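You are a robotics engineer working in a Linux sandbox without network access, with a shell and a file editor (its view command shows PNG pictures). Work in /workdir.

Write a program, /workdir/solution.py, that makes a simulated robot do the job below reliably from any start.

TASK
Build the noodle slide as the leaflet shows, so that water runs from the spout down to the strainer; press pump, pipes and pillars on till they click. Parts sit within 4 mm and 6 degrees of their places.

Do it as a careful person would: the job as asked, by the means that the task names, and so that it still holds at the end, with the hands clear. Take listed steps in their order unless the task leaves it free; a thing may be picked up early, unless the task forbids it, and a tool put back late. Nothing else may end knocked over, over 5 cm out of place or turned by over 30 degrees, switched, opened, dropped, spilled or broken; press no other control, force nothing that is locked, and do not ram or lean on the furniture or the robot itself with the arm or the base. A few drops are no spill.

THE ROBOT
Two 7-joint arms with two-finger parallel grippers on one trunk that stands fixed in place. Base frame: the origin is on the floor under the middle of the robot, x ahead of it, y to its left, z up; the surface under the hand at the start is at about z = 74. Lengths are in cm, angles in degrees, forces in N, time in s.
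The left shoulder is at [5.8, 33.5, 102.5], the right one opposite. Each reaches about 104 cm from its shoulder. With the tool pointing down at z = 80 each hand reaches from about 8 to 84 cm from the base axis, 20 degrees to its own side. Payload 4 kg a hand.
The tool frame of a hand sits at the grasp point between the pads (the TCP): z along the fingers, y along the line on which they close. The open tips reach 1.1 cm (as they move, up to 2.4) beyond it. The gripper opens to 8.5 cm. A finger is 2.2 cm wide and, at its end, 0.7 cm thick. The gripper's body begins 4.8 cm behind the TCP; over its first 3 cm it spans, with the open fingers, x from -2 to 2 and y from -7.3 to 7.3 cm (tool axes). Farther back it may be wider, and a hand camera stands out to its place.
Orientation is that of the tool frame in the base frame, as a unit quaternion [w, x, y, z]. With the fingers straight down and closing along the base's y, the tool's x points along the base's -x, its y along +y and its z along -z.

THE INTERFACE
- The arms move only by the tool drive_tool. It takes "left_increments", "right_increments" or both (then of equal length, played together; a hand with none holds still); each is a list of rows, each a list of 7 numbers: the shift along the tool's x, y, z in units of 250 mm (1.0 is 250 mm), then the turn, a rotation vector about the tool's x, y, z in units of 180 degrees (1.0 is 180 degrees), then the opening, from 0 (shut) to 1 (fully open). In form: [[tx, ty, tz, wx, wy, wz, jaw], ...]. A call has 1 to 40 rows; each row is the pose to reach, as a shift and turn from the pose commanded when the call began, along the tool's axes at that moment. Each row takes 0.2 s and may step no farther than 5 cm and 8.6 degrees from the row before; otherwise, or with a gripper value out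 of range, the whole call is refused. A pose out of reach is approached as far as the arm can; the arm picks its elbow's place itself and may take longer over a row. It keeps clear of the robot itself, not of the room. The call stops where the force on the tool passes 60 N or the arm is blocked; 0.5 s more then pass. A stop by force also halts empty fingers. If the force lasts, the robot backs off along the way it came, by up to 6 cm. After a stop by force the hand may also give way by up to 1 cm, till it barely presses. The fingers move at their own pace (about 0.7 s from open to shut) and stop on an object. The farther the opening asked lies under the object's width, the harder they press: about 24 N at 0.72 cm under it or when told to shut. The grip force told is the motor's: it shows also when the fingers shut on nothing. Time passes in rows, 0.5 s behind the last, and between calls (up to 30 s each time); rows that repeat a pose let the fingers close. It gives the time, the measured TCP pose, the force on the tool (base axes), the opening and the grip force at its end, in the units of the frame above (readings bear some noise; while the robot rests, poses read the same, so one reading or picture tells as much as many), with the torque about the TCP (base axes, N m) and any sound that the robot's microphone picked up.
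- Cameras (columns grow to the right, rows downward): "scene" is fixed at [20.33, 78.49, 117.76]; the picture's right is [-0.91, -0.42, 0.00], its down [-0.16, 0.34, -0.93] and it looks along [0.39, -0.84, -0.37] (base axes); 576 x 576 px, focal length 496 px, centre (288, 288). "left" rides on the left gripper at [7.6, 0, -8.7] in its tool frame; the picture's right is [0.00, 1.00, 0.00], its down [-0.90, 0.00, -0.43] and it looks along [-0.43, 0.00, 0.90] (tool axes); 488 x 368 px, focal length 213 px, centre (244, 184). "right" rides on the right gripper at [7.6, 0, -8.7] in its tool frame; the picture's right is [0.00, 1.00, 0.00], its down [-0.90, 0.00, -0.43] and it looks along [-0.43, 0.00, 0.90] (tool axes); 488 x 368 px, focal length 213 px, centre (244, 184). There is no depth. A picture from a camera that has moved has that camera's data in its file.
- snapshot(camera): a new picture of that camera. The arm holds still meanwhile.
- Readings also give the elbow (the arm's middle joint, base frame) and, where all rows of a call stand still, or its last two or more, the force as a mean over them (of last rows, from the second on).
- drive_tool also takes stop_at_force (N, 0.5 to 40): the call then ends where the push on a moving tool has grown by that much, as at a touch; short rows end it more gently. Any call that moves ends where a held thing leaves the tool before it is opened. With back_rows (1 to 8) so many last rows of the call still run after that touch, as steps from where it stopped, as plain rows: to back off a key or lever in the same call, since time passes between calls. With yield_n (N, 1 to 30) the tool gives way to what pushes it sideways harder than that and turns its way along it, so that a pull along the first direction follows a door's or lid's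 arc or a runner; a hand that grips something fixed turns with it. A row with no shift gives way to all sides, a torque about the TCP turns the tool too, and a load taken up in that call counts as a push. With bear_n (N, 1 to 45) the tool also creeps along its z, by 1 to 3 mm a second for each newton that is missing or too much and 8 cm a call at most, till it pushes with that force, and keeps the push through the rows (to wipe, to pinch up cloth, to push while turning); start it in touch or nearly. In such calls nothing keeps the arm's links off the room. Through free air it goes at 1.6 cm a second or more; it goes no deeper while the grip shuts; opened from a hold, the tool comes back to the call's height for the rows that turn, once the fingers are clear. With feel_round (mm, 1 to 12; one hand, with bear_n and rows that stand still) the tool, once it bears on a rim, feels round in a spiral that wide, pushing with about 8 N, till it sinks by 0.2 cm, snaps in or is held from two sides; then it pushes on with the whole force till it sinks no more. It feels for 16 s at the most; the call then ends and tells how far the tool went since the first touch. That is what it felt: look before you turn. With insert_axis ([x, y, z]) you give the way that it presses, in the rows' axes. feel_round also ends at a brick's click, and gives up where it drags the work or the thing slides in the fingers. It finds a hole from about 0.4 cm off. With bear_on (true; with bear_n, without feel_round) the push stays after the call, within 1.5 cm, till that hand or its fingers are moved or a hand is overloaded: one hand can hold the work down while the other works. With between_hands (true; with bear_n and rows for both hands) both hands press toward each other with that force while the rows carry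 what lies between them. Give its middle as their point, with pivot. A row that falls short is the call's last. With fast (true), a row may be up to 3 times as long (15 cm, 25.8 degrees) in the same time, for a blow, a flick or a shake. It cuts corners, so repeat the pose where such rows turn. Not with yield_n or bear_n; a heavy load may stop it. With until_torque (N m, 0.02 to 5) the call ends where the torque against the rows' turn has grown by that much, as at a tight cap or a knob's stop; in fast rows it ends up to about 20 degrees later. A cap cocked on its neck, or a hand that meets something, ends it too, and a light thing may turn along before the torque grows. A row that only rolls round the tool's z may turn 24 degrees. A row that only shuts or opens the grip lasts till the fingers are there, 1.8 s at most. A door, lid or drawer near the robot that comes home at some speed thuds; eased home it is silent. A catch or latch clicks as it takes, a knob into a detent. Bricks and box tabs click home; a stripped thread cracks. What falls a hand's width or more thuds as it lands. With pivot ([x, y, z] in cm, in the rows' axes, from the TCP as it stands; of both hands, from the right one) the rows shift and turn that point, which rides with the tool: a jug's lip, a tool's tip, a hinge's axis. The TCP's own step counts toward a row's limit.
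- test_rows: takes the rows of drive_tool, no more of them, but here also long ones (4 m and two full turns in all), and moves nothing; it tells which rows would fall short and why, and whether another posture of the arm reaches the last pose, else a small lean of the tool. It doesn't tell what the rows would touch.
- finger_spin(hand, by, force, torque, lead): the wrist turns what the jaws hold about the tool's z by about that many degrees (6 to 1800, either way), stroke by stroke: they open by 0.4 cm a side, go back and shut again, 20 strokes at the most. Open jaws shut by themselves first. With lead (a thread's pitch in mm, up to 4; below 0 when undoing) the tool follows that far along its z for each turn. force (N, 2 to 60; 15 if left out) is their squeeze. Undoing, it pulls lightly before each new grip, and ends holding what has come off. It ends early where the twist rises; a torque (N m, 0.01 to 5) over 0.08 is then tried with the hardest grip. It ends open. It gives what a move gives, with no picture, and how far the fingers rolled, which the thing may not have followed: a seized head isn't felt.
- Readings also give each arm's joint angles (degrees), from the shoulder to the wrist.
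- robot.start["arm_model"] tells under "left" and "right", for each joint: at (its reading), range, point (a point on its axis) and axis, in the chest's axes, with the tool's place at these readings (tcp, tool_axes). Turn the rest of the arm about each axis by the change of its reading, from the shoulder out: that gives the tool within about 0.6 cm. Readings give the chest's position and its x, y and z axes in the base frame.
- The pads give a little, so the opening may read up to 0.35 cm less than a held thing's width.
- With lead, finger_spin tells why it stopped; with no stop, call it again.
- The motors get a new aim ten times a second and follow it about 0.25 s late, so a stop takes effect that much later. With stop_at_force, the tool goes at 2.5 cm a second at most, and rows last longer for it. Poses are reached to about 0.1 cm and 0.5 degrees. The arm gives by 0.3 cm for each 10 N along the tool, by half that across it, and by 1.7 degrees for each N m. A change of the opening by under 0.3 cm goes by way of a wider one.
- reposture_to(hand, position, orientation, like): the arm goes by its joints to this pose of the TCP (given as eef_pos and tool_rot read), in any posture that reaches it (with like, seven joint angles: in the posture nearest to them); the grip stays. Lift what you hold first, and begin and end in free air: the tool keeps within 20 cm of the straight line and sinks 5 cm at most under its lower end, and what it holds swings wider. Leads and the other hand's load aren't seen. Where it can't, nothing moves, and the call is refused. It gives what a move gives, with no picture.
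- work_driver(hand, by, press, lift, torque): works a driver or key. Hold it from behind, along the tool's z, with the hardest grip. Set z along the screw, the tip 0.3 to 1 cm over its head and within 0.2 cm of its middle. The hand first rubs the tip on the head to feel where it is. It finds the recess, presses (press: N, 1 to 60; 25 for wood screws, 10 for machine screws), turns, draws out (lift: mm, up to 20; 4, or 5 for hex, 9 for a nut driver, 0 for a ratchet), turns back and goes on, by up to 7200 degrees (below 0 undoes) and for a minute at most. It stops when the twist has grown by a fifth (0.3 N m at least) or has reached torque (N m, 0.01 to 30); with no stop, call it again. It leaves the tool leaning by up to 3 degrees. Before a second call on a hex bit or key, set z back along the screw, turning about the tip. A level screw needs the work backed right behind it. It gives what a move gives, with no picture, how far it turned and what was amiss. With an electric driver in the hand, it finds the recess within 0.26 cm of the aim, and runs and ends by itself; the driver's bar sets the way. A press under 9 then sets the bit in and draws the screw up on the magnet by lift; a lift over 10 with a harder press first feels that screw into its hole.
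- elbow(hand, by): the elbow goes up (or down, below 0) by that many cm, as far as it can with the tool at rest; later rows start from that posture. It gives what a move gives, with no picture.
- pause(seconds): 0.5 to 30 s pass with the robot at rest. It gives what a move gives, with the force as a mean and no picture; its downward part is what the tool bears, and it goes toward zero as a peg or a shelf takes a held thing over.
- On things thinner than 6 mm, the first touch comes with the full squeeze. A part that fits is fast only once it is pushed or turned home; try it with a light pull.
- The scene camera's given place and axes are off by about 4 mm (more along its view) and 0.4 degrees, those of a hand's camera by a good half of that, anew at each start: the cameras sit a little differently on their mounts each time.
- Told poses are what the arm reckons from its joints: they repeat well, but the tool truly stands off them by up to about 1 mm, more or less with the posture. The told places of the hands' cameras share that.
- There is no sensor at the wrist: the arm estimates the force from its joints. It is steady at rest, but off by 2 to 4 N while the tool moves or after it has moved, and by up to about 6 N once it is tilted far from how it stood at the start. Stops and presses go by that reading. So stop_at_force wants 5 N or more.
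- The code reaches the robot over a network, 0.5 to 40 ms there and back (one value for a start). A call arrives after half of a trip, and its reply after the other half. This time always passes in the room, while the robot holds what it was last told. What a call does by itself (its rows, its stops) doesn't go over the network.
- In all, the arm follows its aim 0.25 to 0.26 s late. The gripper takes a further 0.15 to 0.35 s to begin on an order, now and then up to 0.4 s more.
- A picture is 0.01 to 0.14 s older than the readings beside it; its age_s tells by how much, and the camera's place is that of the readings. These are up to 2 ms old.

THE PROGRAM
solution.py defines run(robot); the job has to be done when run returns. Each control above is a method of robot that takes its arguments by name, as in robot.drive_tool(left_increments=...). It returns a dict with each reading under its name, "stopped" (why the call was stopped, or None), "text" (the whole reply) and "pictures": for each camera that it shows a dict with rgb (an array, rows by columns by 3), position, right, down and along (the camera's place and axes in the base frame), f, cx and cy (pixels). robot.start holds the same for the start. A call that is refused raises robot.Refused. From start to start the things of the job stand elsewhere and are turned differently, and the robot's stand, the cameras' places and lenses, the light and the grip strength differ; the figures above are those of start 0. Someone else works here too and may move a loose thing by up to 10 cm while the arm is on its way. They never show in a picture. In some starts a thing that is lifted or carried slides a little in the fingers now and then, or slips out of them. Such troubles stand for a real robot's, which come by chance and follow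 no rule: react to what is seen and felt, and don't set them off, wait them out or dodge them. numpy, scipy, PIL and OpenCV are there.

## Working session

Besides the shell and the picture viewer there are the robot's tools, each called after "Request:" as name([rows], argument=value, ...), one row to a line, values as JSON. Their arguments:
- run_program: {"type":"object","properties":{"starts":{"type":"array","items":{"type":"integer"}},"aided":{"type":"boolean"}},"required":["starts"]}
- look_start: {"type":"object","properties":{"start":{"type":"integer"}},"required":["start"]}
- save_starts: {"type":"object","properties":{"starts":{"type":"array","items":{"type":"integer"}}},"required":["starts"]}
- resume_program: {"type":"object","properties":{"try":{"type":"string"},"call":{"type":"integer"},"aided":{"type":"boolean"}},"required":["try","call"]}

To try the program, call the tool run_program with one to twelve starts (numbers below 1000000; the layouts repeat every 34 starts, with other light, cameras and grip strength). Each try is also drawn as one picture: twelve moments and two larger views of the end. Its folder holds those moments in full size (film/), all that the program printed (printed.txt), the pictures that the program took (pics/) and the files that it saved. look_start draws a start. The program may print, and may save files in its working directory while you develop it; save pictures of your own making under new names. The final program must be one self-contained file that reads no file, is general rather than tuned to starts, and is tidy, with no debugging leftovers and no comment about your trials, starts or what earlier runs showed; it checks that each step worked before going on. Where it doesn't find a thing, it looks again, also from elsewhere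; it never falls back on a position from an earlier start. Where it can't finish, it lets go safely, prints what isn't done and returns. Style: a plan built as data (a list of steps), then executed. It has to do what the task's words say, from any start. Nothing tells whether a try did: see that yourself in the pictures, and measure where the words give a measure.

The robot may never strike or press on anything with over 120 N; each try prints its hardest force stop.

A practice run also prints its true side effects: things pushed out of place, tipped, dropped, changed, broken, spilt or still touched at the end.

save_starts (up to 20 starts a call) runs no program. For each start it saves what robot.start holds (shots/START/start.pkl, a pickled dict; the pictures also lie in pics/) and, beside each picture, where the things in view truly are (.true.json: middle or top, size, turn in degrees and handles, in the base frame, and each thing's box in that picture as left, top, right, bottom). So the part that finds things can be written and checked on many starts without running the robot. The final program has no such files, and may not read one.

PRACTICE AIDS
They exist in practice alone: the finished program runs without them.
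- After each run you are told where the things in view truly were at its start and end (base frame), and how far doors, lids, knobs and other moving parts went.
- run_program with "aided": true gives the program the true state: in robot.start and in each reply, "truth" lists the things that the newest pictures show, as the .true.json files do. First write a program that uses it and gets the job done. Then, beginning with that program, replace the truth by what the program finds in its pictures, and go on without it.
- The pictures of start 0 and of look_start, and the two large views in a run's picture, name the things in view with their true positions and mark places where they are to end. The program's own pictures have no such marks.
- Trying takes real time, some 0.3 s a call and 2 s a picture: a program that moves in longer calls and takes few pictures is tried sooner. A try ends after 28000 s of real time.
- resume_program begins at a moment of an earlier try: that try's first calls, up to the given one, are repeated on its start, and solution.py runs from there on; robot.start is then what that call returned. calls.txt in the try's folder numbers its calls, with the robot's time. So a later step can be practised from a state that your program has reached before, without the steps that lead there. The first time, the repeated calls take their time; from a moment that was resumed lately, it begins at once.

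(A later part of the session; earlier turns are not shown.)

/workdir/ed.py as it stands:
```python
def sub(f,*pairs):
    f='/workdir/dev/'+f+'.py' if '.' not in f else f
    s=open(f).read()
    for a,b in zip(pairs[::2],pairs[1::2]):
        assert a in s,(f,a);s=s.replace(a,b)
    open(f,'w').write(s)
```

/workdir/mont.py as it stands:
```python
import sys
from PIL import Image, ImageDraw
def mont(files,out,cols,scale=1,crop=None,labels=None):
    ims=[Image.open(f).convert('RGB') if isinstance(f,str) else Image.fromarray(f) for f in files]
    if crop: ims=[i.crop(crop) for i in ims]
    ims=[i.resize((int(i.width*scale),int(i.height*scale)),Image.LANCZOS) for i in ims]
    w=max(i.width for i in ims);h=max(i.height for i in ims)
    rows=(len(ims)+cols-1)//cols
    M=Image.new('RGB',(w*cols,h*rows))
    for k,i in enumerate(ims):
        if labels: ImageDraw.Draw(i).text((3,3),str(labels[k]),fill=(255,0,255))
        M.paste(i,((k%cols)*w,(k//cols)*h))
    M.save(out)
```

```bash
cd /workdir && cat dev/p3_sight.py dev/p4_search.py
```

```text
# ---------------------------------------------------------------- the hand's shape

CAMERA = shift(7.57, 0, -8.69) @ turn(y=-25.52) @ turn(z=90)
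FULLY_OPEN = 8.5


def finger_tip(opening):
    """How far the finger tips reach beyond the TCP."""
    return np.sqrt(5.715 ** 2 - (opening / 2 - 0.6) ** 2) - 3.3


def finger_boxes(opening):
    """Both fingers as boxes (low corner, high corner) in the tool frame."""
    half, tip = opening / 2, finger_tip(opening)
    finger = [((-1.1, half, tip - 3.8), (1.1, half + 0.75, tip)),
              ((-1.15, half + 0.7, tip - 3.8), (1.15, half + 1.45, tip - 0.5)),
              ((-1.6, half + 0.3, tip - 5.6), (1.6, half + 2.0, tip - 3.8)),
              ((-1.0, half + 1.0, tip - 6.0), (1.0, half + 3.6, tip - 4.2)),
              ((-2.0, min(half, 2.0) + 0.1, -9.5), (2.0, half + 1.0, tip - 5.6)),
              ((-1.0, 2.0, -9.5), (1.0, 7.3, tip - 6.0))]
    mirrored = [((low[0], -high[1], low[2]), (high[0], -low[1], high[2])) for low, high in finger]
    return np.array(finger + mirrored + [((-2.0, -4.3, -9.5), (2.0, 4.3, -4.8))])


def hand_boxes(opening):
    """The fingers, the wrist and the cameras on it."""
    return np.concatenate([finger_boxes(opening), [((-5.6, -2.0, -11.8), (-3.0, 2.0, -8.0)),
                                                   ((-3.9, -3.9, -36.0), (3.9, 3.9, -9.4)),
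                                                   ((3.5, -1.6, -12.5), (10.0, 1.6, -8.2)),
                                                   ((3.5, -4.6, -19.0), (8.0, 4.6, -12.8))]])


# ---------------------------------------------------------------- pictures

WOOD_TINT = np.array([1.0, 0.92, 0.73])
ANY = (-9, -8, 400, 401)

# Hue, saturation and value of each colour, each as: none, full, full, none.
SHADES = {
    DARK: (ANY, (-1, 0, 0.5, 0.8), (-1, 0, 0.35, 0.6)),
    WHITE: (ANY, (-1, 0, 0.13, 0.25), (0.35, 0.55, 2, 3)),
    RED: ((-30, -15, 14, 24), (0.25, 0.45, 2, 3), (0.04, 0.1, 2, 3)),
    YELLOW: ((30, 37, 57, 64), (0.42, 0.62, 2, 3), (0.15, 0.3, 2, 3)),
    BLUE: ((195, 208, 235, 255), (0.15, 0.35, 2, 3), (0.12, 0.25, 2, 3)),
    CYAN: ((172, 186, 208, 218), (0.2, 0.4, 2, 3), (0.12, 0.25, 2, 3)),
    GREEN: ((62, 78, 130, 155), (0.15, 0.35, 2, 3), (0.04, 0.1, 2, 3)),
    LIME: ((50, 60, 85, 105), (0.06, 0.16, 0.7, 0.9), (0.15, 0.3, 2, 3)),
    BROWN: ((12, 22, 34, 40), (0.35, 0.5, 2, 3), (0.08, 0.16, 2, 3)),
    TAN: ((30, 36, 50, 58), (0.28, 0.42, 0.7, 0.85), (0.15, 0.3, 2, 3)),
    PALE: ((28, 35, 58, 68), (0.05, 0.15, 0.6, 0.75), (0.3, 0.45, 2, 3)),
}


class Picture:
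    """A hand camera's picture. mount is the camera's error of place; it is shared and refined later."""

    def __init__(self, shot, opening, mount, gains=None):
        self.rgb = np.asarray(shot["rgb"], np.float32)
        self.height, self.width = self.rgb.shape[:2]
        self.focal, self.centre = shot["f"], np.array([shot["cx"], shot["cy"]]) - 0.5
        self.told = np.eye(4)
        self.told[:3] = np.transpose([shot[key] for key in ("right", "down", "along", "position")])
        self.told[:3, :3] = Rotation.from_matrix(self.told[:3, :3]).as_matrix()
        self.tool, self.mount = self.told @ inverse(CAMERA), mount
        fingers = [list(itertools.product(*zip(*box))) for box in finger_boxes(opening)]
        self.free = 1 - self.covered(apply(self.tool, fingers))
        self.free[[0, 1, -2, -1]] = self.free[:, [0, 1, -2, -1]] = 0
        self.gains = self.table_gains() if gains is None else gains

        balanced = cv2.GaussianBlur(self.rgb, (0, 0), 0.6) * self.gains
        red, green, blue = cv2.split(balanced)
        self.tones = cv2.merge([(red + green + blue) / 3, 1.3 * (red - green), (red + green) / 2 - blue])
        hue, saturation, value = cv2.split(cv2.cvtColor(balanced / 255, cv2.COLOR_RGB2HSV))
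        channels = wrapped(hue - 120) + 120, saturation, value
        self.shades = np.float32([np.prod([np.interp(c, band, (0, 1, 1, 0)) for c, band in zip(channels, SHADES[colour])], 0)
                                  for colour in sorted(SHADES)])
        ground = cv2.morphologyEx(self.tones[..., 0], cv2.MORPH_OPEN, np.ones((19, 19), np.uint8))
        self.shades[PALE] *= np.interp(self.tones[..., 0] / (ground + 1), (1.05, 1.2), (0, 1))

    @property
    def pose(self):
        return self.told @ twist(self.mount)

    def pixels(self, points):
        """Where points given in the camera's frame show."""
        return points[..., :2] / np.maximum(points[..., 2:], 0.5) * self.focal + self.centre

    def project(self, points):
        return self.pixels(apply(inverse(self.pose), points))

    def covered(self, bodies):
        """The pixels behind convex bodies, each given by its corners."""
        mask = np.zeros((self.height, self.width), np.uint8)
        for corners in bodies:
            cv2.fillConvexPoly(mask, cv2.convexHull(self.project(corners).round().astype(np.int32)), 1)
        return cv2.dilate(mask, np.ones((3, 3), np.uint8))

    def table_gains(self):
        """The white balance that gives the table its known tint."""
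        pixels = self.project(lattice((40, 75), (-50, 40), 1.0, TABLE))
        colours = self.sample(self.rgb, pixels[self.shows(pixels)])
        colours = colours[(colours.min(1) > 90) & (colours.max(1) < 252)]
        gains = WOOD_TINT / np.median(colours / colours[:, 1:2], 0)
        return np.float32(gains / gains[1])

    def sample(self, image, pixels):
        flat = pixels.reshape(-1, 2).astype(np.float32)
        padded = np.resize(flat, (-(-len(flat) // 1024) * 1024, 2)).reshape(-1, 1024, 2)
        values = cv2.remap(image, padded, None, cv2.INTER_LINEAR).reshape(-1, *image.shape[2:])
        return values[:len(flat)].reshape(pixels.shape[:-1] + image.shape[2:])

    def cells(self, pixels):
        """Rows and columns; what lies outside the picture falls on its border."""
        return (np.clip(pixels[..., 1] + 0.5, 0, self.height - 1).astype(int),
                np.clip(pixels[..., 0] + 0.5, 0, self.width - 1).astype(int))

    def shows(self, pixels):
        return self.free[self.cells(pixels)] > 0

    def shade(self, colours, pixels):
        """How well each pixel matches its colour, from 0 to 1."""
        return self.shades[(colours, *self.cells(pixels))]


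def first_hits(rays, corners):
    """For rays from the origin: the multiple of each that first meets a triangle, and which."""
    a, b, c = corners.transpose(1, 0, 2)
    edges = np.stack([np.cross(b, c), np.cross(c, a), np.cross(a, b)]).astype(np.float32)
    shares = rays.astype(np.float32) @ edges.transpose(0, 2, 1)
    within = (shares.min(0) >= 0) | (shares.max(0) <= 0)
    with np.errstate(divide="ignore", invalid="ignore"):
        depths = np.sum(a * edges[0], 1).astype(np.float32) / shares.sum(0)
    depths = np.where(within & (depths > 0), depths, np.inf)
    return depths.min(1), depths.argmin(1)


def unhidden(points, solids):
    """Which points no solid hides; points and the solids' poses are in the camera's frame."""
    seen = points[:, 2] > 2
    ranges = np.linalg.norm(points, axis=1)
    for mesh, view in solids:
        middle = apply(view, mesh.middle)
        near = seen & (np.linalg.norm(np.cross(points, middle), axis=1) < mesh.radius * ranges)
        if near.any():
            depths = first_hits(points[near], apply(view, mesh.corners))[0]
            seen[near] = depths > 1 - 0.15 / ranges[near]
    return seen


def in_view(picture, solids):
    back = inverse(picture.pose)
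    return [(mesh, back @ pose) for mesh, pose in solids]


# ---------------------------------------------------------------- fitting meshes to edges

def outline(picture, mesh, view, others=(), spacing=3.0):
    """Points on the mesh's visible edges, their normals in the picture, and the colours behind and
    before each along its normal (-1 for the background)."""
    eye = inverse(view)[:3, 3]
    facing = np.sum((eye - mesh.corners[:, 0]) * mesh.normals, 1)[mesh.sides] > 0
    drawn = np.flatnonzero((facing[:, 0] != facing[:, 1]) | (mesh.creases & facing.any(1)))
    drawn = drawn[(apply(view, mesh.ends[drawn])[..., 2] > 2).all(1)]
    pixels = picture.pixels(apply(view, mesh.ends[drawn]))
    spans = pixels[:, 1] - pixels[:, 0]
    normals = unit(spans[:, ::-1] * (1, -1))
    colours = np.full((len(drawn), 2), -1)
    for faces, faced in zip(mesh.sides[drawn].T, facing[drawn].T):
        before = np.sum((picture.pixels(apply(view, mesh.corners[faces].mean(1))) - pixels[:, 0]) * normals, 1) > 0
        colours[faced, before[faced].astype(int)] = mesh.colours[faces[faced]]

    marks = np.concatenate([[0], np.cumsum(np.minimum(np.linalg.norm(spans, axis=1), 600))])
    along = np.arange(spacing / 2, marks[-1], spacing)
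    edge = np.searchsorted(marks, along) - 1
    share = ((along - marks[edge]) / np.diff(marks)[edge])[:, None]
    points = mesh.ends[drawn[edge], 0] * (1 - share) + mesh.ends[drawn[edge], 1] * share
    seen = np.flatnonzero(picture.shows(picture.pixels(apply(view, points))))
    seen = seen[unhidden(apply(view, points[seen]), [(mesh, view), *others])]
    return points[seen], normals[edge[seen]], colours[edge[seen]]


def edge_matches(picture, mesh, view, reach, others=()):
    """For points on the mesh's edges: the nearest fitting edge in the picture, and its strength (0 to 1)."""
    points, normals, colours = outline(picture, mesh, view, others)
    if not len(points):
        return points, normals, np.zeros(0), np.zeros(0)
    pixels = picture.pixels(apply(view, points))
    steps = np.arange(-reach - 1.25, reach + 1.3, 0.5)
    lines = pixels[:, None] + steps[:, None] * normals[:, None]
    beside = normals[:, None, ::-1] * (1, -1)
    tones = sum(picture.sample(picture.tones, lines + k * beside) for k in (-1, 0, 1)) / 3
    slopes = np.linalg.norm(tones[:, 3:] - tones[:, :-3], axis=2)
    before, here, after = slopes[:, :-2], slopes[:, 1:-1], slopes[:, 2:]
    places = steps[1:-4] + 0.75
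    spots = pixels[:, None] + places[:, None] * normals[:, None]

    agreement = ((here >= before) & (here > after) & picture.shows(spots)).astype(float)
    for own, way in zip(colours.T, (-2.0, 2.0)):
        shade = picture.shade(np.where(own < 0, colours.max(1), own)[:, None], spots + way * normals[:, None])
        agreement *= np.where(own[:, None] < 0, 1 - 0.6 * shade, 0.4 + 0.6 * shade)
    merit = agreement * here / (here + 40) * np.exp(-0.7 * (places / reach) ** 2)
    pick = np.arange(len(points)), merit.argmax(1)
    offsets = places[pick[1]] + 0.25 * (before[pick] - after[pick]) / np.minimum(before[pick] - 2 * here[pick] + after[pick], -1e-3)
    strength = agreement[pick] * here[pick] ** 2 / (here[pick] ** 2 + 15 ** 2)
    return points, normals, np.sum(pixels * normals, 1) + np.clip(offsets, -reach - 1, reach + 1), strength


def fit(mesh, pictures, views_of, spread, others=(), reaches=(4, 2.5, 1.5)):
    """Finds the numbers x for which the mesh, seen from views_of(x), lies on the pictures' edges.

    spread tells how far from zero each number is expected. Returns x and the share of the
    mesh's edges that the pictures confirm.
    """
    spread = np.asarray(spread, float)
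    x, support = np.zeros(len(spread)), 0.0
    blockers = [in_view(picture, others) for picture in pictures]
    for reach in reaches:
        matches = [edge_matches(picture, mesh, view, reach, blocking)
                   for picture, view, blocking in zip(pictures, views_of(x), blockers)]
        strength = np.concatenate([match[3] for match in matches])
        if len(strength) < 12:
            return x, 0.0

        def misses(x):
            return np.concatenate([np.sum(picture.pixels(apply(view, points)) * normals, 1) - found for picture, view,
                                   (points, normals, found, _) in zip(pictures, views_of(x), matches)])

        miss = misses(x)
        slopes = np.transpose([(misses(x + step) - miss) * 100 for step in np.diag(spread / 100)])
        for scale in (0.6 * reach, 0.4 * reach, 0.3 * reach, 0.3 * reach):
            weighted = slopes.T * strength / (1 + (miss / scale) ** 2) / (4 * scale ** 2)
            step = np.linalg.solve(weighted @ slopes + np.eye(len(x)), -weighted @ miss - x / spread)
            x, miss = x + step * spread, miss + slopes @ step
        support = np.mean(strength * np.exp(-(miss / 1.2) ** 2))
    return x, support


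# ---------------------------------------------------------------- finding meshes by their colours

def colour_scores(mesh, pictures, maps, poses, count):
    """For each pose: how well the pixels under count points of the mesh match their colours."""
    faces = mesh.cloud_faces[:count]
    points, normals = np.float32(mesh.cloud[:count]), np.float32(mesh.normals[faces])
    colours = mesh.colours[faces]
    worth = np.float32(np.where(colours == TAN, 0.3, 1.0))
    scores, weights = np.zeros(len(poses)), np.full(len(poses), 0.3)
    for picture, (shades, free) in zip(pictures, maps):
        for first in range(0, len(poses), 4000):
            batch = slice(first, first + 4000)
            views = np.float32(inverse(picture.pose) @ poses[batch])
            turns = views[:, :3, :3].transpose(0, 2, 1)
            eyes = -(turns @ views[:, :3, 3:])[..., 0]
            facing = np.maximum(eyes @ normals.T - np.sum(points * normals, 1), 0) * worth
            cells = picture.cells(picture.pixels(points @ turns + views[:, None, :3, 3]))
            facing *= free[cells] / (facing.sum(1, keepdims=True) + 1e-6)
            scores[batch] += np.sum(facing * shades[(colours, *cells)], 1)
            weights[batch] += facing.sum(1)
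    return scores / weights


def contrast_maps(picture, mesh, point, others):
    """The shades less their surroundings' at the mesh's scale, and the pixels that nothing else explains."""
    blur = 1 + 2 * int(2.2 * np.median(mesh.high - mesh.low) * picture.focal
                       / max(np.linalg.norm(point - picture.pose[:3, 3]), 10) / 2)
    taken = picture.covered([apply(pose, other.vertices) for other, pose in others
                             if other.radius < 12 and apply(inverse(picture.pose) @ pose, other.vertices)[:, 2].min() > 1])
    shades = picture.shades.copy()
    for colour in np.unique(mesh.colours):
        shades[colour] -= 0.9 * cv2.blur(shades[colour] * (1 - taken), (blur, blur))
    return shades, np.float32(picture.free * (1 - taken))


def proposals(mesh, pictures, poses, vary, others, count):
    """The best distinct poses by colour. vary(pose, x) moves a pose by three numbers, 1 being one grid step."""
    maps = [contrast_maps(picture, mesh, poses[:, :3, 3].mean(0), others) for picture in pictures]
    poses = poses[np.argsort(-colour_scores(mesh, pictures, maps, poses, 60))[:800]]
    poses = poses[np.argsort(-colour_scores(mesh, pictures, maps, poses, 300))]
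    random = np.random.default_rng(0)
    found = []
    while len(poses) and len(found) < count:
        best = poses[0]
        poses = poses[np.linalg.norm((poses - best)[:, :3] @ (*mesh.middle, 1), axis=1) > 2.5]
        for size in (0.6, 0.3, 0.15):
            near = np.array([best] + [vary(best, x) for x in random.normal(0, size, (50, 3))])
            best = near[colour_scores(mesh, pictures, maps, near, 300).argmax()]
        found.append(best)
    return found


def cover(mesh, pose, pictures, others):
    """How well the mesh's visible surface has its colours, and how many whole views of it that rests on."""
    points, faces = mesh.cloud[:400], mesh.cloud_faces[:400]
    colours = mesh.colours[faces]
    matched, shown, views = np.zeros(len(SHADES)), np.zeros(len(SHADES)), 0.0
    for picture in pictures:
        view = inverse(picture.pose) @ pose
        seen = apply(view, points)
        facing = np.maximum(-np.sum(unit(seen) * (mesh.normals[faces] @ view[:3, :3].T), 1), 0)
        facing[facing > 0] *= unhidden(seen[facing > 0], [(mesh, view)])
        weights = facing / (facing.sum() + 1e-6) * picture.shows(picture.pixels(seen))
        weights[weights > 0] *= unhidden(seen[weights > 0], in_view(picture, others))
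        matched += np.bincount(colours, weights * picture.shade(colours, picture.pixels(seen)), len(SHADES))
        shown += np.bincount(colours, weights, len(SHADES))
        views += weights.sum()
    worth = np.sqrt(shown) * (np.arange(len(SHADES)) != DARK) + 1e-9
    return np.exp(np.average(np.log(0.05 + 0.95 * matched / (shown + 1e-9)), weights=worth)), views


def slid(pose, x):
    """The pose moved over the table: along x, along y and round the upright."""
    return shift(x[0], x[1]) @ turned_about(pose, pose[:3, 3], (0, 0, x[2]))


def fit_on_table(mesh, pose, pictures, others, reaches=(4, 2.5, 1.5), spread=(0.6, 0.6, 10)):
    backs = [inverse(picture.pose) for picture in pictures]
    x, support = fit(mesh, pictures, lambda x: backs @ slid(pose, x), spread, others, reaches)
    return slid(pose, x), support


def placings(rest, places, yaws):
    """The pose rest, turned by each yaw, at each place."""
    poses = np.tile([turn(z=yaw) @ rest for yaw in yaws], (len(places), 1, 1, 1))
    poses[..., :3, 3] += places[:, None]
    return poses.reshape(-1, 4, 4)
```

```bash
cd /workdir && cat dev/p5_arm.py dev/p6_scene.py
```

```text
# ---------------------------------------------------------------- an arm

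HAND_LENGTH, UPPER_ARM, FOREARM = 30.95, 42.08, 31.43
LONGEST_STRETCH = 72.0
DOWN = turn(y=180)


class Setback(Exception):
    """A step didn't go as planned."""


def between(a, b, pitch=4.6, angle=8.0):
    """Evenly spaced poses from just after a to b."""
    vector = rotation_vector(inverse(a) @ b)
    count = int(max(distance(a, b) / pitch, np.linalg.norm(vector) / angle)) + 1
    return [shift(*(b - a)[:3, 3] * k / count) @ a @ turn(*vector * k / count) for k in range(1, count + 1)]


class Arm:
    def __init__(self, robot, name):
        self.robot, self.name = robot, name
        self.side = 1 if name == "left" else -1
        self.shoulder = np.array([5.8, 33.5 * self.side, 102.5])
        self.note(robot.start)
        self.opening = FULLY_OPEN
        self.heard = ""
        self.mount = np.zeros(6)
        self.gains = Picture(robot.start["pictures"][name], self.width, self.mount).gains

    def note(self, reply):
        position, quaternion, width, joints, force = (np.array(reply[f"{self.name}_{what}"], float) for what in
                                                      ("eef_pos", "tool_rot", "grip_width", "joint angles", "force"))
        self.tool = shift(*position)
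        self.tool[:3, :3] = Rotation.from_quat(np.roll(quaternion, -1)).as_matrix()
        self.width, self.roll, self.force = float(np.clip(width, 0, FULLY_OPEN)), joints[6] * self.side, force

    def look(self):
        picture = Picture(self.robot.snapshot(camera=self.name)["pictures"][self.name], self.width, self.mount, self.gains)
        self.tool = picture.tool
        return picture

    def posture(self, pose):
        """With the elbow up: the stretch from shoulder to wrist, the wrist's bend and its roll."""
        way = pose[:3, 3] - HAND_LENGTH * pose[:3, 2] - self.shoulder
        stretch, way = np.linalg.norm(way), unit(way)
        along = (UPPER_ARM ** 2 - FOREARM ** 2 + stretch ** 2) / (2 * stretch)
        rise = np.sqrt(max(UPPER_ARM ** 2 - along ** 2, 0)) * unit(UP - way[2] * way)
        x, y, z = unit((stretch - along) * way - rise) @ pose[:3, :3]
        return stretch, np.degrees(np.arccos(z)), -np.degrees(np.arctan2(y, x))

    def leaned(self, pose):
        """The pose, leaned about the TCP as far as the arm's length asks."""
        axis = unit(np.cross(pose[:3, 2], pose[:3, 3] - self.shoulder))
        for angle in np.arange(0, 45, 0.5):
            trial = turned_about(pose, pose[:3, 3], axis * angle)
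            if np.linalg.norm(trial[:3, 3] - HAND_LENGTH * trial[:3, 2] - self.shoulder) <= LONGEST_STRETCH:
                break
        return trial

    def swing(self, a, b):
        """Poses from a to b, turning the way round that the wrist's roll allows."""
        short = heading(b @ inverse(a))
        ways = []
        for yaw in (short, short - np.copysign(360, short)):
            tilt = rotation_vector(inverse(a) @ turn(z=-yaw) @ b)
            count = int(max(distance(a, b) / 4.4, np.hypot(yaw, np.linalg.norm(tilt)) / 7.5)) + 1
            poses = [shift(*(b - a)[:3, 3] * k) @ turned_about(a, a[:3, 3], (0, 0, yaw * k)) @ turn(*tilt * k)
                     for k in np.linspace(0, 1, count + 1)]
            rolls = [self.roll] + [self.posture(pose)[2] for pose in poses]
            ways.append((max(abs(np.unwrap(rolls, period=360)[-1]), 150) + 0.15 * abs(yaw), poses[1:]))
        return [self.leaned(pose) for pose in min(ways, key=lambda way: way[0])[1]]

    def drive(self, poses, **options):
        """Moves the tool through the poses. Returns why it stopped early, or None."""
        while poses:
            start, rows = self.tool, []
            steps = between(start, poses[0]) + poses[1:]
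            poses = steps[:1] + [pose for a, b in zip(steps, steps[1:]) for pose in between(a, b)]
            while poses and len(rows) < 40 and not (rows and np.linalg.norm(rows[-1][3:6]) > 0.9):
                step = inverse(start) @ poses.pop(0)
                rows.append([*(step[:3, 3] / 25).tolist(), *(rotation_vector(step) / 180).tolist(), self.opening / FULLY_OPEN])
            reply = self.robot.drive_tool(**{f"{self.name}_increments": rows}, **options)
            self.note(reply)
            self.heard += str(reply.get("heard") or "")
            if reply["stopped"]:
                return str(reply["stopped"])
        return None

    def move(self, poses):
        """A move through free air, which has to arrive."""
        stopped = self.drive(list(poses))
        if stopped:
            raise Setback(f"the {self.name} hand stopped: {stopped}")
        if distance(self.tool, poses[-1]) > 1.5 or np.linalg.norm(rotation_vector(inverse(self.tool) @ poses[-1])) > 5:
            raise Setback(f"the {self.name} hand fell short of its aim")

    def set_fingers(self, opening):
        self.opening = float(opening)
        self.drive([self.tool] * 3)


def camera_pose(target, yaw, slant, gap):
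    """The tool pose from which the camera, gap away, has the target in clear view.

    The tool closes along y turned by yaw. With no slant the target lies straight below the camera.
    """
    pose = turn(z=yaw) @ turn(y=15 - slant) @ DOWN
    ray = apply(turn(z=yaw) @ turn(y=-slant), -UP)
    return shift(*target - gap * ray - (pose @ CAMERA)[:3, 3]) @ pose


# ---------------------------------------------------------------- what stands where

Match = namedtuple("Match", "quality pose")
SURE = 0.09
TABLE_X, TABLE_Y = (-25, 38), (-54, 52)


def judged(mesh, pose, support, pictures, others):
    share, views = cover(mesh, pose, pictures, others)
    return Match(support * share * views / (views + 0.3), pose)


def matched(mesh, pose, pictures, others):
    """The pose fitted to the pictures by sliding it, and how well it then agrees with them."""
    return judged(mesh, *fit_on_table(mesh, pose, pictures, others), pictures, others)


def best(matches):
    return max(matches, key=lambda match: match.quality)


class Part:
    """pose is None while it isn't known where the part is; step is the step that has seated it."""

    def __init__(self, kind):
        self.kind, self.pose, self.step = kind, None, None


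class Scene:
    def __init__(self):
        self.basin, self.leaflet = None, None
        self.parts = [Part(kind) for kind in KIT]

    def solids(self, without=None):
        things = [(BASIN, self.basin), (LEAFLET, self.leaflet)] + [(p.kind.mesh, p.pose) for p in self.parts if p is not without]
        return [(mesh, pose) for mesh, pose in things if pose is not None]

    def points(self, without=None):
        return np.float32(np.concatenate([apply(pose, mesh.points) for mesh, pose in self.solids(without)]))

    def loose(self, kind=None):
        return [part for part in self.parts if part.step is None and kind in (None, part.kind)]

    def in_basin(self, points, margin=0.0):
        return (np.abs(apply(inverse(self.basin), points)[..., :2]) < np.add((14.0, 14.8), margin)).all(-1)

    def table_places(self, pitch):
        """Points on the table and on the basin's floor, before the leaflet."""
        places = lattice(self.basin[0, 3] + TABLE_X, self.basin[1, 3] + TABLE_Y, pitch, TABLE)
        places[self.in_basin(places), 2] += FLOOR
        if self.leaflet is None:
            return places
        behind = apply(inverse(self.leaflet), places)
        return places[(behind[:, 0] < 0) | (np.abs(behind[:, 1]) > 21)]

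    def set_basin(self, pose):
        self.basin = pose
        for part in self.parts:
            if part.step:
                part.pose = pose @ part.step.place

    def find_basin(self, pictures):
        poses = placings(np.eye(4), lattice((35, 85), (-30, 30), 1.0, TABLE), np.arange(-30, 31, 5))
        found = best([matched(MARKS, pose, pictures, []) for pose in
                      proposals(MARKS, pictures, poses, lambda pose, x: slid(pose, x * (1, 1, 5)), [], 3)])
        if found.quality < SURE:
            raise Setback("the basin isn't to be seen")
        self.set_basin(found.pose)

    def track_basin(self, pictures, without=None):
        """Refits the basin by its marks and the parts that are fast on it. Returns the fit's support."""
        fast = [part for part in self.parts if part.step and part.step.clicks]
        mesh = Mesh(*mark_pieces(), *[(apply(p.step.place, p.kind.mesh.corners), p.kind.mesh.colours) for p in fast])
        others = [(m, pose) for m, pose in self.solids(without) if not any(pose is part.pose for part in fast)]
        pose, support = fit_on_table(mesh, self.basin, pictures, others, spread=(0.15, 0.15, 0.2))
        if support > 0.2:
            self.set_basin(pose)
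        return support

    def calibrate(self, arms, pictures):
        """Fits both cameras' mounts and the basin's place together."""
        hands = [[arm.mount is picture.mount for arm in arms].index(True) for picture in pictures]

        def views_of(x):
            return [inverse(picture.told @ twist(x[6 * hand:])) @ slid(self.basin, x[12:]) for picture, hand in zip(pictures, hands)]

        x, _ = fit(MARKS, pictures, views_of, ([0.2] * 3 + [0.3] * 3) * 2 + [0.5, 0.5, 1], self.solids()[1:], (5, 3, 2, 1.5))
        arms[0].mount[:], arms[1].mount[:] = x[:6], x[6:12]
        self.set_basin(slid(self.basin, x[12:]))

    def find_leaflet(self, pictures):
        x, y = self.basin[:2, 3]
        poses = placings(np.eye(4), lattice((x + 15, x + 38), (y - 20, y + 20), 1.0, TABLE), np.arange(-24, 25, 4))
        self.leaflet = proposals(LEAFLET_PRINT, pictures, poses, lambda pose, x: slid(pose, x * (1, 1, 4)), [], 1)[0]

    def search(self, part, pictures, places):
        """The best match for the part standing upright at one of the places."""
        kind, others = part.kind, self.solids(part)
        poses = placings(np.eye(4), places[::3], np.arange(0, 180, 15)) if kind is CHUTE else placings(np.eye(4), places, [0])
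        spins = {CHUTE: (0, 180), SPOUT: range(0, 360, 24)}.get(kind, (0, 30, 60) if kind.period else (0,))
        return best([matched(kind.mesh, pose @ turn(z=spin), pictures, others) for spin, pose in itertools.product(
            spins, proposals(kind.mesh, pictures, poses, lambda pose, x: slid(pose, x * (1, 1, 12)), others, 4))])

    def find_parts(self, pictures):
        """Confirms the loose parts where they were and searches for the others."""
        for part in self.loose():
            if part.pose is not None:
                found = matched(part.kind.mesh, part.pose, pictures, self.solids(part))
                part.pose = found.pose if found.quality > SURE else None
        places = self.table_places(1.0)
        for part in self.loose():
            if part.pose is None:
                found = self.search(part, pictures, places[~self.in_basin(places, 1)])
                part.pose = found.pose if found.quality > SURE else None

    def follow_parts(self, picture):
        """Notices the loose parts in view that have been moved, and finds them again if it can."""
        for part in self.loose():
            if part.pose is not None:
                share, views = cover(part.kind.mesh, part.pose, [picture], self.solids(part))
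                if views > 0.5 and share < 0.25:
                    places = self.table_places(0.7)
                    found = self.search(part, [picture], places[np.linalg.norm(places - part.pose[:3, 3], axis=1) < 13])
                    part.pose = found.pose if found.quality > 1.5 * SURE else None
```

```bash
cd /workdir && cat dev/p7_plan.py dev/e5.py dev/rec.py dev/ed.py dev/dv.py dev/t11.py
```

```text
# ---------------------------------------------------------------- choosing grips and ways

Transfer = namedtuple("Transfer", "cost arm part grip pick_spin place_spin")
APPROACH = 7.0
SPARE_OPENING = 1.5


def clearance(boxes, pose, points):
    """The least distance, up to 4 cm, from boxes at a pose to the points."""
    local = (points - np.float32(pose[:3, 3])) @ np.float32(pose[:3, :3])
    local = local[((local > boxes[:, 0].min(0) - 4) & (local < boxes[:, 1].max(0) + 4)).all(1)]
    gaps = np.maximum(np.maximum(boxes[:, :1] - local, local - boxes[:, 1:]), 0)
    return np.sqrt(np.sum(gaps ** 2, 2).min(initial=16.0))


def lowest(boxes, pose):
    return pose[2, 3] + np.minimum(boxes[:, 0] * pose[2, :3], boxes[:, 1] * pose[2, :3]).sum(1).min()


def opening_for(kind):
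    return min(kind.width + SPARE_OPENING, FULLY_OPEN)


def spins(kind):
    """The turns about its own axis after which a part looks the same."""
    return np.arange(0, 360, kind.period or 15)


def backed(pose, by=APPROACH):
    return pose @ shift(z=-by)


def grips(kind):
    """(cost, tool pose in the part's frame), the plainest first."""
    yaws = {CHUTE: (0, 180), SPOUT: (0, 15, -15, 30, -30, 180, 165, 195, 150, 210)}.get(kind, (0,))
    rolls = (0, 8, -8, 16, -16, 24, -24) if kind is CHUTE else (0,)
    found = [(abs(pitch) / 12 + abs(roll) / 5 + abs(wrapped(yaw, 180)) / 60,
              shift(z=kind.height) @ turn(z=yaw) @ turn(y=pitch) @ turn(x=roll) @ DOWN)
             for yaw in yaws for roll in rolls for pitch in range(-48, 49, 6)]
    return sorted(found, key=lambda grip: grip[0])


def strain(arm, pose):
    """How awkward the pose is for the arm; infinite where it is out of reach."""
    stretch, bend, roll = arm.posture(pose)
    if stretch > LONGEST_STRETCH or not 12 < bend < 110 or abs(roll) > 148 or pose[1, 3] * arm.side < -28:
        return np.inf
    return max(0, abs(roll) - 110) / 30 + max(0, 25 - bend) / 8 + max(0, stretch - 70) / 2 + abs(roll) / 400


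def crowding(arm, pose, boxes, ground, points):
    """How tight the hand's way to the pose is; infinite where it would touch something."""
    gap = 4.0 if lowest(boxes, pose) > ground + 0.25 else 0.0
    way = [backed(pose, by) for by in (0, 2, 4.5, APPROACH)] + [shift(z=z) @ backed(pose) for z in (4, 9, 15)]
    for step in way + [shift(z=z) @ pose for z in (3, 7)]:
        if gap < 0.25:
            return np.inf
        gap = min(gap, clearance(boxes, arm.leaned(step), points))
    return 3 * max(0, 1.6 - gap) ** 2 if gap >= 0.25 else np.inf


def best_spin(scene, arm, kind, pose, grip, points, limit=np.inf):
    """(cost, spin): the best way to have the hand at the grip on a part at this pose."""
    ground = TABLE + FLOOR * scene.in_basin(pose[:3, 3])
    boxes = hand_boxes(opening_for(kind))
    near = points[np.linalg.norm(points[:, :2] - pose[:2, 3], axis=1) < 36]
    choice = limit, None
    for cost, spin in sorted((strain(arm, pose @ turn(z=spin) @ grip), spin) for spin in spins(kind)):
        if cost >= choice[0]:
            break
        cost += crowding(arm, pose @ turn(z=spin) @ grip, boxes, ground, near)
        if cost < choice[0]:
            choice = cost, spin
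    return choice


def plan_transfer(scene, arms, parts, goal, limit=np.inf):
    """The easiest way to bring one of the parts to the goal in one grip, or None."""
    choice = None
    for part in parts:
        points = scene.points(part)
        for (cost, grip), arm in itertools.product(grips(part.kind), arms):
            if cost >= limit:
                break
            if min(strain(arm, goal @ turn(z=spin) @ grip) for spin in spins(part.kind)) + cost >= limit:
                continue
            pick, pick_spin = best_spin(scene, arm, part.kind, part.pose, grip, points, limit - cost)
            if pick_spin is not None:
                place, place_spin = best_spin(scene, arm, part.kind, goal, grip, points, limit - cost - pick)
                if place_spin is not None:
                    limit = cost + pick + place
                    choice = Transfer(limit, arm, part, grip, pick_spin, place_spin)
    return choice


def plan_way(arm, goal, points, load=None, floor=0.0):
    """Three legs to the goal: up, across at the least height that is clear, and down.

    load is the held part's mesh and its pose in the tool frame.
    """
    bodies = [(hand_boxes(max(arm.opening, arm.width)), np.eye(4))]
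    if load:
        bodies.append((np.array([(load[0].low, load[0].high)]), load[1]))
    for height in np.arange(min(max(arm.tool[2, 3], goal[2, 3], floor), 120), 126, 2.0):
        start, end = (shift(z=height - pose[2, 3]) @ pose for pose in (arm.tool, goal))
        across = [arm.leaned(start)] + arm.swing(start, end)
        dense = [pose for a, b in zip(across, across[1:]) for pose in between(a, b, 2.3)]
        if all(clearance(boxes, pose @ offset, points) > 2.4 and lowest(boxes, pose @ offset) > TABLE + 2
               for pose in dense for boxes, offset in bodies):
            up, down = ([arm.leaned(pose) for pose in between(a, b, 3.0)] for a, b in ((arm.tool, start), (end, goal)))
            return [leg for leg in (up, across[1:], down) if len(leg) > 1 or leg is down or distance(arm.tool, leg[0]) > 1]
    raise Setback("there is no clear way")

def run(robot):
    arms=[Arm(robot,'left'),Arm(robot,'right')]
    def goto(a,T): a.move(a.swing(a.tool,T))
    def park(a): goto(a,shift(36,52*a.side,108)@turn(z=180+25*a.side)@DOWN)
    pics=[Picture(robot.start['pictures'][a.name],a.width,a.mount) for a in arms]
    poses=placings(np.eye(4),lattice((44,74),(-20,16),1.0,TABLE),np.arange(-20,21,5))
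    B=proposals(MARKS,pics,poses,lambda p,x:slid(p,x*(1,1,5)),[],1)[0]
    B,s=fit_on_table(MARKS,B,pics,[])
    for a in arms: goto(a,shift(0,0,109-a.tool[2,3])@a.tool)
    park(arms[1])
    for a in arms:
        far=30 if a.side>0 else -40
        for x,y in ((-8,far),(15,far),(12,8*a.side),(-8,16*a.side)):
            goto(a,a.leaned(shift(B[0,3]+x,B[1,3]+y,108)@turn(z=180)@turn(y=25)@DOWN));pics.append(a.look())
        for yaw,slant in ((180,5),(180-a.side*100,-10),(180+a.side*40,20)):
            goto(a,a.leaned(camera_pose(B[:3,3],yaw,slant,30)));a.look()
        goto(a,a.leaned(shift(0,0,8)@a.tool))
        if a.side>0: park(a)


import pickle, time, traceback
class Recorder:
    def __init__(s, robot):
        s._r = robot; s.start = robot.start; s.Refused = robot.Refused; s.log = [('start', {}, s._pack(robot.start))]
    def _pack(s, rep):
        rep = dict(rep)
        if rep.get('pictures'):
            rep['pictures'] = {c: {**p, 'rgb': cv2.imencode('.png', np.asarray(p['rgb']))[1].tobytes()} for c, p in rep['pictures'].items()}
        return rep
    def __getattr__(s, name):
        def call(**kw):
            rep = getattr(s._r, name)(**kw); s.log.append((name, kw, s._pack(rep))); return rep
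        return call
_run = run
def run(robot):
    global REC
    REC = Recorder(robot)
    try: _run(REC)
    finally: pickle.dump(REC.log, open('rec.pkl', 'wb'))cat: dev/ed.py: No such file or directory
cat: dev/dv.py: No such file or directory
cat: dev/t11.py: No such file or directory
```

```bash
cd /workdir && cat ed.py dv.py t11.py t7.py; cat dev/e4.py; ls shots shots/0 shots/0/pics; cat shots/0/pics/*right*.true.json | head -c 2500
```

```text
def sub(f,*pairs):
    f='/workdir/dev/'+f+'.py' if '.' not in f else f
    s=open(f).read()
    for a,b in zip(pairs[::2],pairs[1::2]):
        assert a in s,(f,a);s=s.replace(a,b)
    open(f,'w').write(s)
import pickle,json,glob,sys,time
from mont import *
def lib(*names):
    return ''.join(open(f'/workdir/dev/{n}.py').read() for n in names)
exec(compile(lib('p1_shapes','p2_kit','p3_sight','p4_search','p5_arm','p6_scene','p7_plan'),'lib','exec'))
def tool_of(read,h):
    q=read[h+'_tool_rot'];T=np.eye(4);T[:3,:3]=Rotation.from_quat([q[1],q[2],q[3],q[0]]).as_matrix();T[:3,3]=read[h+'_eef_pos'];return T
def mkpic(l,mount,gains=None):
    return Picture(l['pic'],l['read'][l['cam']+'_grip_width'],mount[l['cam']],gains and gains[l['cam']])
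def overlay(pic,solids,scale=3,crop=None,pad=14,free=True):
    im=cv2.resize(np.clip(pic.rgb,0,255).astype(np.uint8),None,fx=scale,fy=scale,interpolation=cv2.INTER_CUBIC)
    vs=[(m,inverse(pic.pose)@T) for m,T in solids];allp=[]
    for m,v in vs:
        pts,n,_=outline(pic,m,v,(),2.0)
        if not len(pts): continue
        P=apply(v,pts);px=pic.pixels(P)
        ok=unhidden(P,vs)&(pic.shows(px)|(not free));allp.append(px[ok])
        for u in px[ok]: cv2.circle(im,tuple(int(k) for k in (u+.5)*scale*16-8),10,(255,0,255),-1,cv2.LINE_AA,4)
    if free:
        cs,_=cv2.findContours(cv2.resize(pic.free,None,fx=scale,fy=scale,interpolation=cv2.INTER_NEAREST),cv2.RETR_LIST,cv2.CHAIN_APPROX_NONE);cv2.drawContours(im,cs,-1,(0,255,255),1)
    if crop is True and allp and len(allp[0]):
        a=allp[0];lo=np.maximum(a.min(0)-pad,0)*scale;hi=(a.max(0)+pad)*scale
        im=im[int(lo[1]):int(hi[1]),int(lo[0]):int(hi[0])]
    elif crop and crop is not True: im=im[crop[1]*scale:crop[3]*scale,crop[0]*scale:crop[2]*scale]
    return im.copy()
MESH=dict(pump=PUMP,sleeve=SLEEVE,pot=POT,strainer=STRAINER,green=GREEN_PIPE,brown=BROWN_PIPE,red=RED_PILLAR,yellow=YELLOW_PILLAR,blue=BLUE_PILLAR,white=WHITE_PILLAR,chute=CHUTE,spout=SPOUT);KIND=dict(MESH);MESH={k:v.mesh for k,v in KIND.items()}
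NAMES={'green chute':'chute','blue filter sleeve':'sleeve','water spout':'spout','noodle strainer':'strainer','red relish pot':'pot','red pillar':'red','yellow pillar':'yellow','blue pillar':'blue','white pillar':'white','little white pump':'pump','long green pipe':'green','short brown pipe':'brown'}
def truepose(t):
    k=NAMES[t['name']];m=MESH[k]
    return k,shift(t['centre'][0],t['centre'][1],t['foot_top_z'][0])@turn(z=t['yaw'])@shift(-m.middle[0],0,0)
def start_truth(i):
    T={}
    for c in ['scene','right','left']:
        for t in json.load(open(f'/workdir/shots/{i}/pics/000_{c}.true.json'))['things']: T[(t['name'],tuple(t['centre']))]=t
    return [truepose(t) for t in T.values() if t['name'] in NAMES]
def render_labels(pic,solids,step=1):
    lab=np.full((pic.height,pic.width),-1);dep=np.full(lab.shape,np.inf);who=np.full(lab.shape,-1)
    for k,(m,T) in enumerate(solids):
        v=inverse(pic.pose)@T;P=apply(v,m.vertices)
        if (P[:,2]<1).any(): continue
        px=pic.pixels(P);lo=np.maximum(np.floor(px.min(0)),0).astype(int);hi=np.minimum(np.ceil(px.max(0))+1,(pic.width,pic.height)).astype(int)
        if (hi<=lo).any(): continue
        X,Y=np.meshgrid(np.arange(lo[0],hi[0]),np.arange(lo[1],hi[1]));X=X.ravel();Y=Y.ravel();C=apply(v,m.corners)
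        front=np.sum(C[:,0]*(m.normals@v[:3,:3].T),1)<0;C=C[front];col=m.colours[front]
        for a in range(0,len(X),8000):
            x,y=X[a:a+8000],Y[a:a+8000]
            d,f=first_hits(np.stack([(x-pic.centre[0])/pic.focal,(y-pic.centre[1])/pic.focal,x*0+1.],1),C)
            ok=d<dep[y,x];dep[y[ok],x[ok]]=d[ok];lab[y[ok],x[ok]]=col[f[ok]];who[y[ok],x[ok]]=k
    return lab,who

PAL=np.array([(40,40,60),(255,255,255),(255,0,0),(255,255,0),(0,0,255),(0,220,255),(0,160,0),(170,255,120),(130,60,0),(230,150,60),(255,200,255)],float)
def classes(pic):
    k=pic.shades.argmax(0);w=pic.shades.max(0)[...,None]
    return (PAL[k]*w+np.array([128,128,128])*(1-w)).astype(np.uint8)*pic.free[...,None]

def unpack(rep):
    rep=dict(rep)
    if rep.get('pictures'): rep['pictures']={c:{**p,'rgb':cv2.imdecode(np.frombuffer(p['rgb'],np.uint8),1)} for c,p in rep['pictures'].items()}
    return rep
def load(run):
    return [(n,kw,unpack(r)) for n,kw,r in pickle.load(open(f'/workdir/runs/{run}/rec.pkl','rb'))]
def run_pictures(run,mount=None):
    L=load(run);s=L[0][2];mount=mount or {h:np.zeros(6) for h in('left','right')}
    w={h:s[h+'_grip_width'] for h in mount};g={h:Picture(s['pictures'][h],w[h],mount[h]).gains for h in mount};out=[]
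    for k,(n,kw,r) in enumerate(L):
        for h in mount: w[h]=r.get(h+'_grip_width',w[h])
        if n=='snapshot':
            h=kw['camera'];p=Picture(r['pictures'][h],min(w[h],8.5),mount[h],g[h]);p.hand=h;p.call=k;p.truth=r.get('truth');out.append(p)
    return out,mount
from dv import *
BAS={0:(56.5,-3),1:(56.5,-8),2:(51.5,2),3:(51.5,2),4:(61.5,-3),5:(56.5,-3),6:(51.5,-8),7:(61.5,-8),8:(56.5,-8),9:(56.5,7),10:(51.5,-3),11:(51.5,7),12:(51.5,-8),13:(51.5,7),14:(56.5,-8),15:(66.5,2),16:(61.5,-3),17:(56.5,7),18:(61.5,-13),19:(51.5,-3)}
def true_scene(i):
    s=pickle.load(open(f'shots/{i}/start.pkl','rb'))
    class R: start=s
    arms=[Arm(R,'left'),Arm(R,'right')];sc=Scene();sc.basin=shift(*BAS[i],74)
    sc.find_leaflet([Picture(s['pictures'][h],8.5,np.zeros(6)) for h in('left','right')])
    for k,T in start_truth(i):
        [p for p in sc.parts if p.kind is KIND[k] and p.pose is None][0].pose=T
    return sc,arms
if __name__=='__main__':
  for i in map(int,sys.argv[1:]):
    sc,arms=true_scene(i);t=time.time();out=[]
    for st in PLAN:
        ps=[p for p in sc.loose(st.kind) if p.pose is not None]
        if not ps: out.append('?');continue
        tr=plan_transfer(sc,arms,ps,sc.basin@st.place);p=tr.part if tr else ps[0]
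        out.append(f'{tr.arm.name[0]}{lean(tr.grip@DOWN):.0f}'+(f'({tr.cost:.0f})' if tr.cost>3 else '') if tr else 'NONE'+str(p.pose[:2,3].round()))
        p.step=st;sc.set_basin(sc.basin)
    print(i,(sc.leaflet-sc.basin)[:2,3].round(),' '.join(out),round(time.time()-t))
from dv import *
from scipy.optimize import least_squares
RUNS=['009_start15']+[f'010_start{i}' for i in (2,4,7,9,12,16,18)]
def basin_of(P):
    poses=placings(np.eye(4),lattice((44,74),(-20,16),1.0,TABLE),np.arange(-20,21,5))
    B=proposals(MARKS,P,poses,lambda p,x:slid(p,x*(1,1,5)),[],1)[0]
    return fit_on_table(MARKS,B,P,[])[0]
def calib(P,m,B):
    def views(x): return [inverse(p.told@twist(x[:6] if p.hand=='left' else x[6:12]))@slid(B,x[12:]) for p in P]
    x,s=fit(MARKS,P,views,([.2]*3+[.3]*3)*2+[.5,.5,1],(),(5,3,2,1.5))
    m['left'][:]=x[:6];m['right'][:]=x[6:12]
    return slid(B,x[12:]),s
if __name__=='__main__':
  for r in RUNS:
    P,m=run_pictures(r);B=basin_of(P);B,s=calib(P,m,B)
    print(r,B[:2,3].round(2),round(heading(B),2),round(s,2),m['left'].round(2),m['right'].round(2))
    M=[edge_matches(p,MARKS,inverse(p.pose)@B,1.5) for p in P]
    def res(z):
        out=[]
        T=slid(B,z[12:15])@shift(z=z[19])
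        for p,(pts,n,f,s) in zip(P,M):
            k=0 if p.hand=='left' else 1
            c=np.array(list(POSTS.values())+[PUMP_PEG]);c=c[np.linalg.norm(pts[:,None,:2]-c,axis=2).argmin(1)]
            q=pts.copy();pl=np.abs(pts[:,:2]-c).max(1)>1.5;q[pl,:2]=c[pl]+(q[pl,:2]-c[pl])*(1+z[20]/1.93)
            X=apply(inverse(p.told@twist(p.mount+z[6*k:6*k+6]))@T,q);u=X[:,:2]/X[:,2:]
            u=u*(1+z[15+k]/100+z[17+k]/100*(u*u).sum(1,keepdims=True))
            out.append((np.sum((u*p.focal+p.centre)*n,1)-f)*np.sqrt(s)*pl)
        return np.concatenate(out+[z*.3])
    o=least_squares(res,np.zeros(21),loss='cauchy',f_scale=.3)
    print('    f%',o.x[15:17].round(2),'k1%',o.x[17:19].round(2),'dz',o.x[19].round(2),'dplate',o.x[20].round(3),'B',(B[:2,3]+o.x[12:14]).round(2),'cost',np.sum(np.log1p((res(o.x*0)/.3)**2)).round(),np.sum(np.log1p((o.fun/.3)**2)).round(),'dzc',o.x[[2,8]].round(2))
B0=np.array([56.435,-3.10,74.0])
def brief(b,h,rep,tag=''):
    ex={k:v for k,v in rep.items() if not k.startswith(('left','right','chest')) and k not in('t','text','pictures','truth','stopped')}
    print(tag,rep[h+'_eef_pos'],'F',rep[h+'_force'],'w',rep[h+'_grip_width'],rep['stopped'] or '',ex or '')
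def trace(b,h,depth,fmax=35,step=0.15):
    f0=b.last[h+'_force'][2];p,R=b.pose(h);ax=R.T@np.array([0,0,-1.])
    for k in range(int(depth/step)):
        rep=b.rel(h,[[*(ax*step/25),0,0,0,b.jaw[h]]]);brief(b,h,rep,'  ')
        if rep[h+'_force'][2]-f0>fmax or rep['stopped']: break
def tell(b,h,name):
    shot(b,h,name+' after')
    for t in b.last['truth']:
        if t['name']==name and abs(t['centre'][0]-56)<15 and abs(t['centre'][1]+3)<15: print('   TRUTH',t['name'],t['centre'],t['yaw'],t['tilt'],t['foot_top_z'])
def put(b,h,name,xy,zg,yaw,jaw,to,z,yaw2,depth,fmax,H=100):
    p=np.array([*xy,zg])
    b.go(h,[p[0],p[1],H],down(yaw),jaw=jaw)
    b.go(h,p+[0,0,3],down(yaw));b.go(h,p,down(yaw))
    rep=b.go(h,p,down(yaw),jaw=0,hold=6); print(name,rep[h+'_grip_width'],rep[h+'_grip_force'])
    shot(b,h,name+' grip')
    b.go(h,[p[0],p[1],H],down(yaw))
    q=B0+[*to,z+zg-74]
    b.go(h,[q[0],q[1],H],down(yaw2))
    b.go(h,q+[0,0,depth+2.5],down(yaw2));shot(b,h,name+' hover')
    b.go(h,q+[0,0,depth],down(yaw2));print('seat z',q)
    trace(b,h,depth+1.5,fmax)
    shot(b,h,name+' seated')
    p,R=b.pose(h)
    b.go(h,p,R,jaw=jaw,hold=4)
    b.go(h,[q[0],q[1],H],down(yaw2));tell(b,h,name)
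def run(robot):
    b = Bot(robot)
    b.go('left', [35, 42, 108], down())
    put(b,'right','little white pump',(37.9,-16.7),76.8,0,.65,(-4.5,4.5),.48,0,1.3,35)
    print(b.last['text'])
    put(b,'right','blue filter sleeve',(45.6,-48),76.6,0,.75,(-4.5,4.5),.48,0,3.6,8)
    put(b,'right','red relish pot',(41.2,-40),77.3,0,.75,(-2.1,-2.55),.48,0,0.9,8)
    put(b,'right','noodle strainer',(47.4,-27),77.6,-45,1,(-9.1,9.5),.48,45,0.9,8)
    put(b,'right','long green pipe',(51.9,-35.3),83,0,.45,(-4.5,4.5),3.96,0,1.5,35,106)
    put(b,'right','white pillar',(73,-29),76.6,11,.6,(1.6,8.5),.48,0,1.3,35,100)
    b.go('right', [35, -42, 108], down())
    put(b,'left','green chute',(43.88,24.8),77.6,-95,.8,(1.6,8.5),3.98,-180,1.5,15,102)
    pickle.dump(LOG,open('log.pkl','wb'))
shots:
0
1
10
11
12
13
14
15
16
17
18
19
2
3
4
5
6
7
8
9

shots/0:
pics
start.pkl

shots/0/pics:
000_left.json
000_left.png
000_left.true.json
000_right.json
000_right.png
000_right.true.json
000_scene.json
000_scene.png
000_scene.true.json
{"time_s": 0.0, "things": [{"name": "green chute", "centre": [43.9, 25.0, 76.4], "size": [18.3, 4.5, 4.8], "yaw": -95.0, "tilt": 0, "foot_top_z": [74.0, 78.8], "box": [459, 56, 488, 92]}, {"name": "green chute", "centre": [51.9, 25.4, 76.4], "size": [18.3, 4.5, 4.8], "yaw": 83.0, "tilt": 0, "foot_top_z": [74.0, 78.8], "box": [448, 114, 488, 146]}, {"name": "green chute", "centre": [64.8, 28.3, 76.4], "size": [18.3, 4.5, 4.8], "yaw": -90.0, "tilt": 0, "foot_top_z": [74.0, 78.8], "box": [429, 187, 488, 214]}, {"name": "green chute", "centre": [77.9, 29.8, 76.4], "size": [18.3, 4.5, 4.8], "yaw": 175.0, "tilt": 0, "foot_top_z": [74.0, 78.8], "box": [437, 214, 488, 286]}, {"name": "blue filter sleeve", "centre": [45.6, -48.0, 75.4], "size": [4.4, 4.4, 2.8], "yaw": 57.0, "tilt":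 0, "foot_top_z": [74.0, 76.8], "box": [35, 78, 77, 109]}, {"name": "water spout", "centre": [32.8, 11.6, 75.6], "size": [7.9, 3.2, 3.2], "yaw": 100.0, "tilt": 0, "foot_top_z": [74.0, 77.2], "box": [423, 0, 455, 10]}, {"name": "noodle strainer", "centre": [47.4, -27.0, 76.0], "size": [7.8, 7.8, 4.0], "yaw": 156.0, "tilt": 0, "foot_top_z": [74.0, 78.0], "box": [158, 78, 209, 132]}, {"name": "red relish pot", "centre": [76.4, -41.1, 76.0], "size": [5.0, 5.0, 4.0], "yaw": 156.0, "tilt": 0, "foot_top_z": [74.0, 78.0]}, {"name": "red relish pot", "centre": [41.2, -40.0, 76.0], "size": [5.0, 5.0, 4.0], "yaw": -26.0, "tilt": 0, "foot_top_z": [74.0, 78.0], "box": [68, 39, 117, 80]}, {"name": "red pillar", "centre": [71.2, 16.9, 82.4], "size": [3.2, 3.2, 16.8], "yaw": -177.0, "tilt": 0, "foot_top_z": [74.0, 90.8], "box": [395, 213, 487, 289]}, {"name": "yellow pillar", "centre": [66.8, -32.4, 80.4], "size": [3.2, 3.2, 12.8], "yaw": 148.0, "tilt": 0, "foot_top_z": [74.0, 86.8], "box": [161, 194, 184, 220]}, {"name": "blue pillar", "centre": [74.8, -19.2, 78.4], "size": [3.2, 3.2, 8.8], "yaw": 27.0, "tilt": 0, "foot_top_z": [74.0, 82.8], "box": [228, 225, 247, 265]}, {"name": "white pillar", "centre": [73.0, -29.0, 76.4], "size": [3.2, 3.2, 4.8], "yaw": 11.0, "tilt": 0, "foot_top_z": [74.0, 78.8], "box": [183, 220, 203, 243]}, {"name": "little white pump", "centre": [37.9, -16.7, 76.4], "size": [3.6, 3.6, 4.8], "yaw": 70.0, "tilt": 0, "foot_top_z": [74.0, 78.8], "box": [237, 16, 264, 51]}, {"name": "long green pipe", "centre": [51.9, -35.3, 79.9], "size": [2.7, 2.7, 11.8], "yaw": -97.0, "tilt": 0, "foot_top_z": [74.0, 85.8], "box": [103, 123, 154, 154]}, {"name": "short brown pipe", "centre": [76.2,
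```

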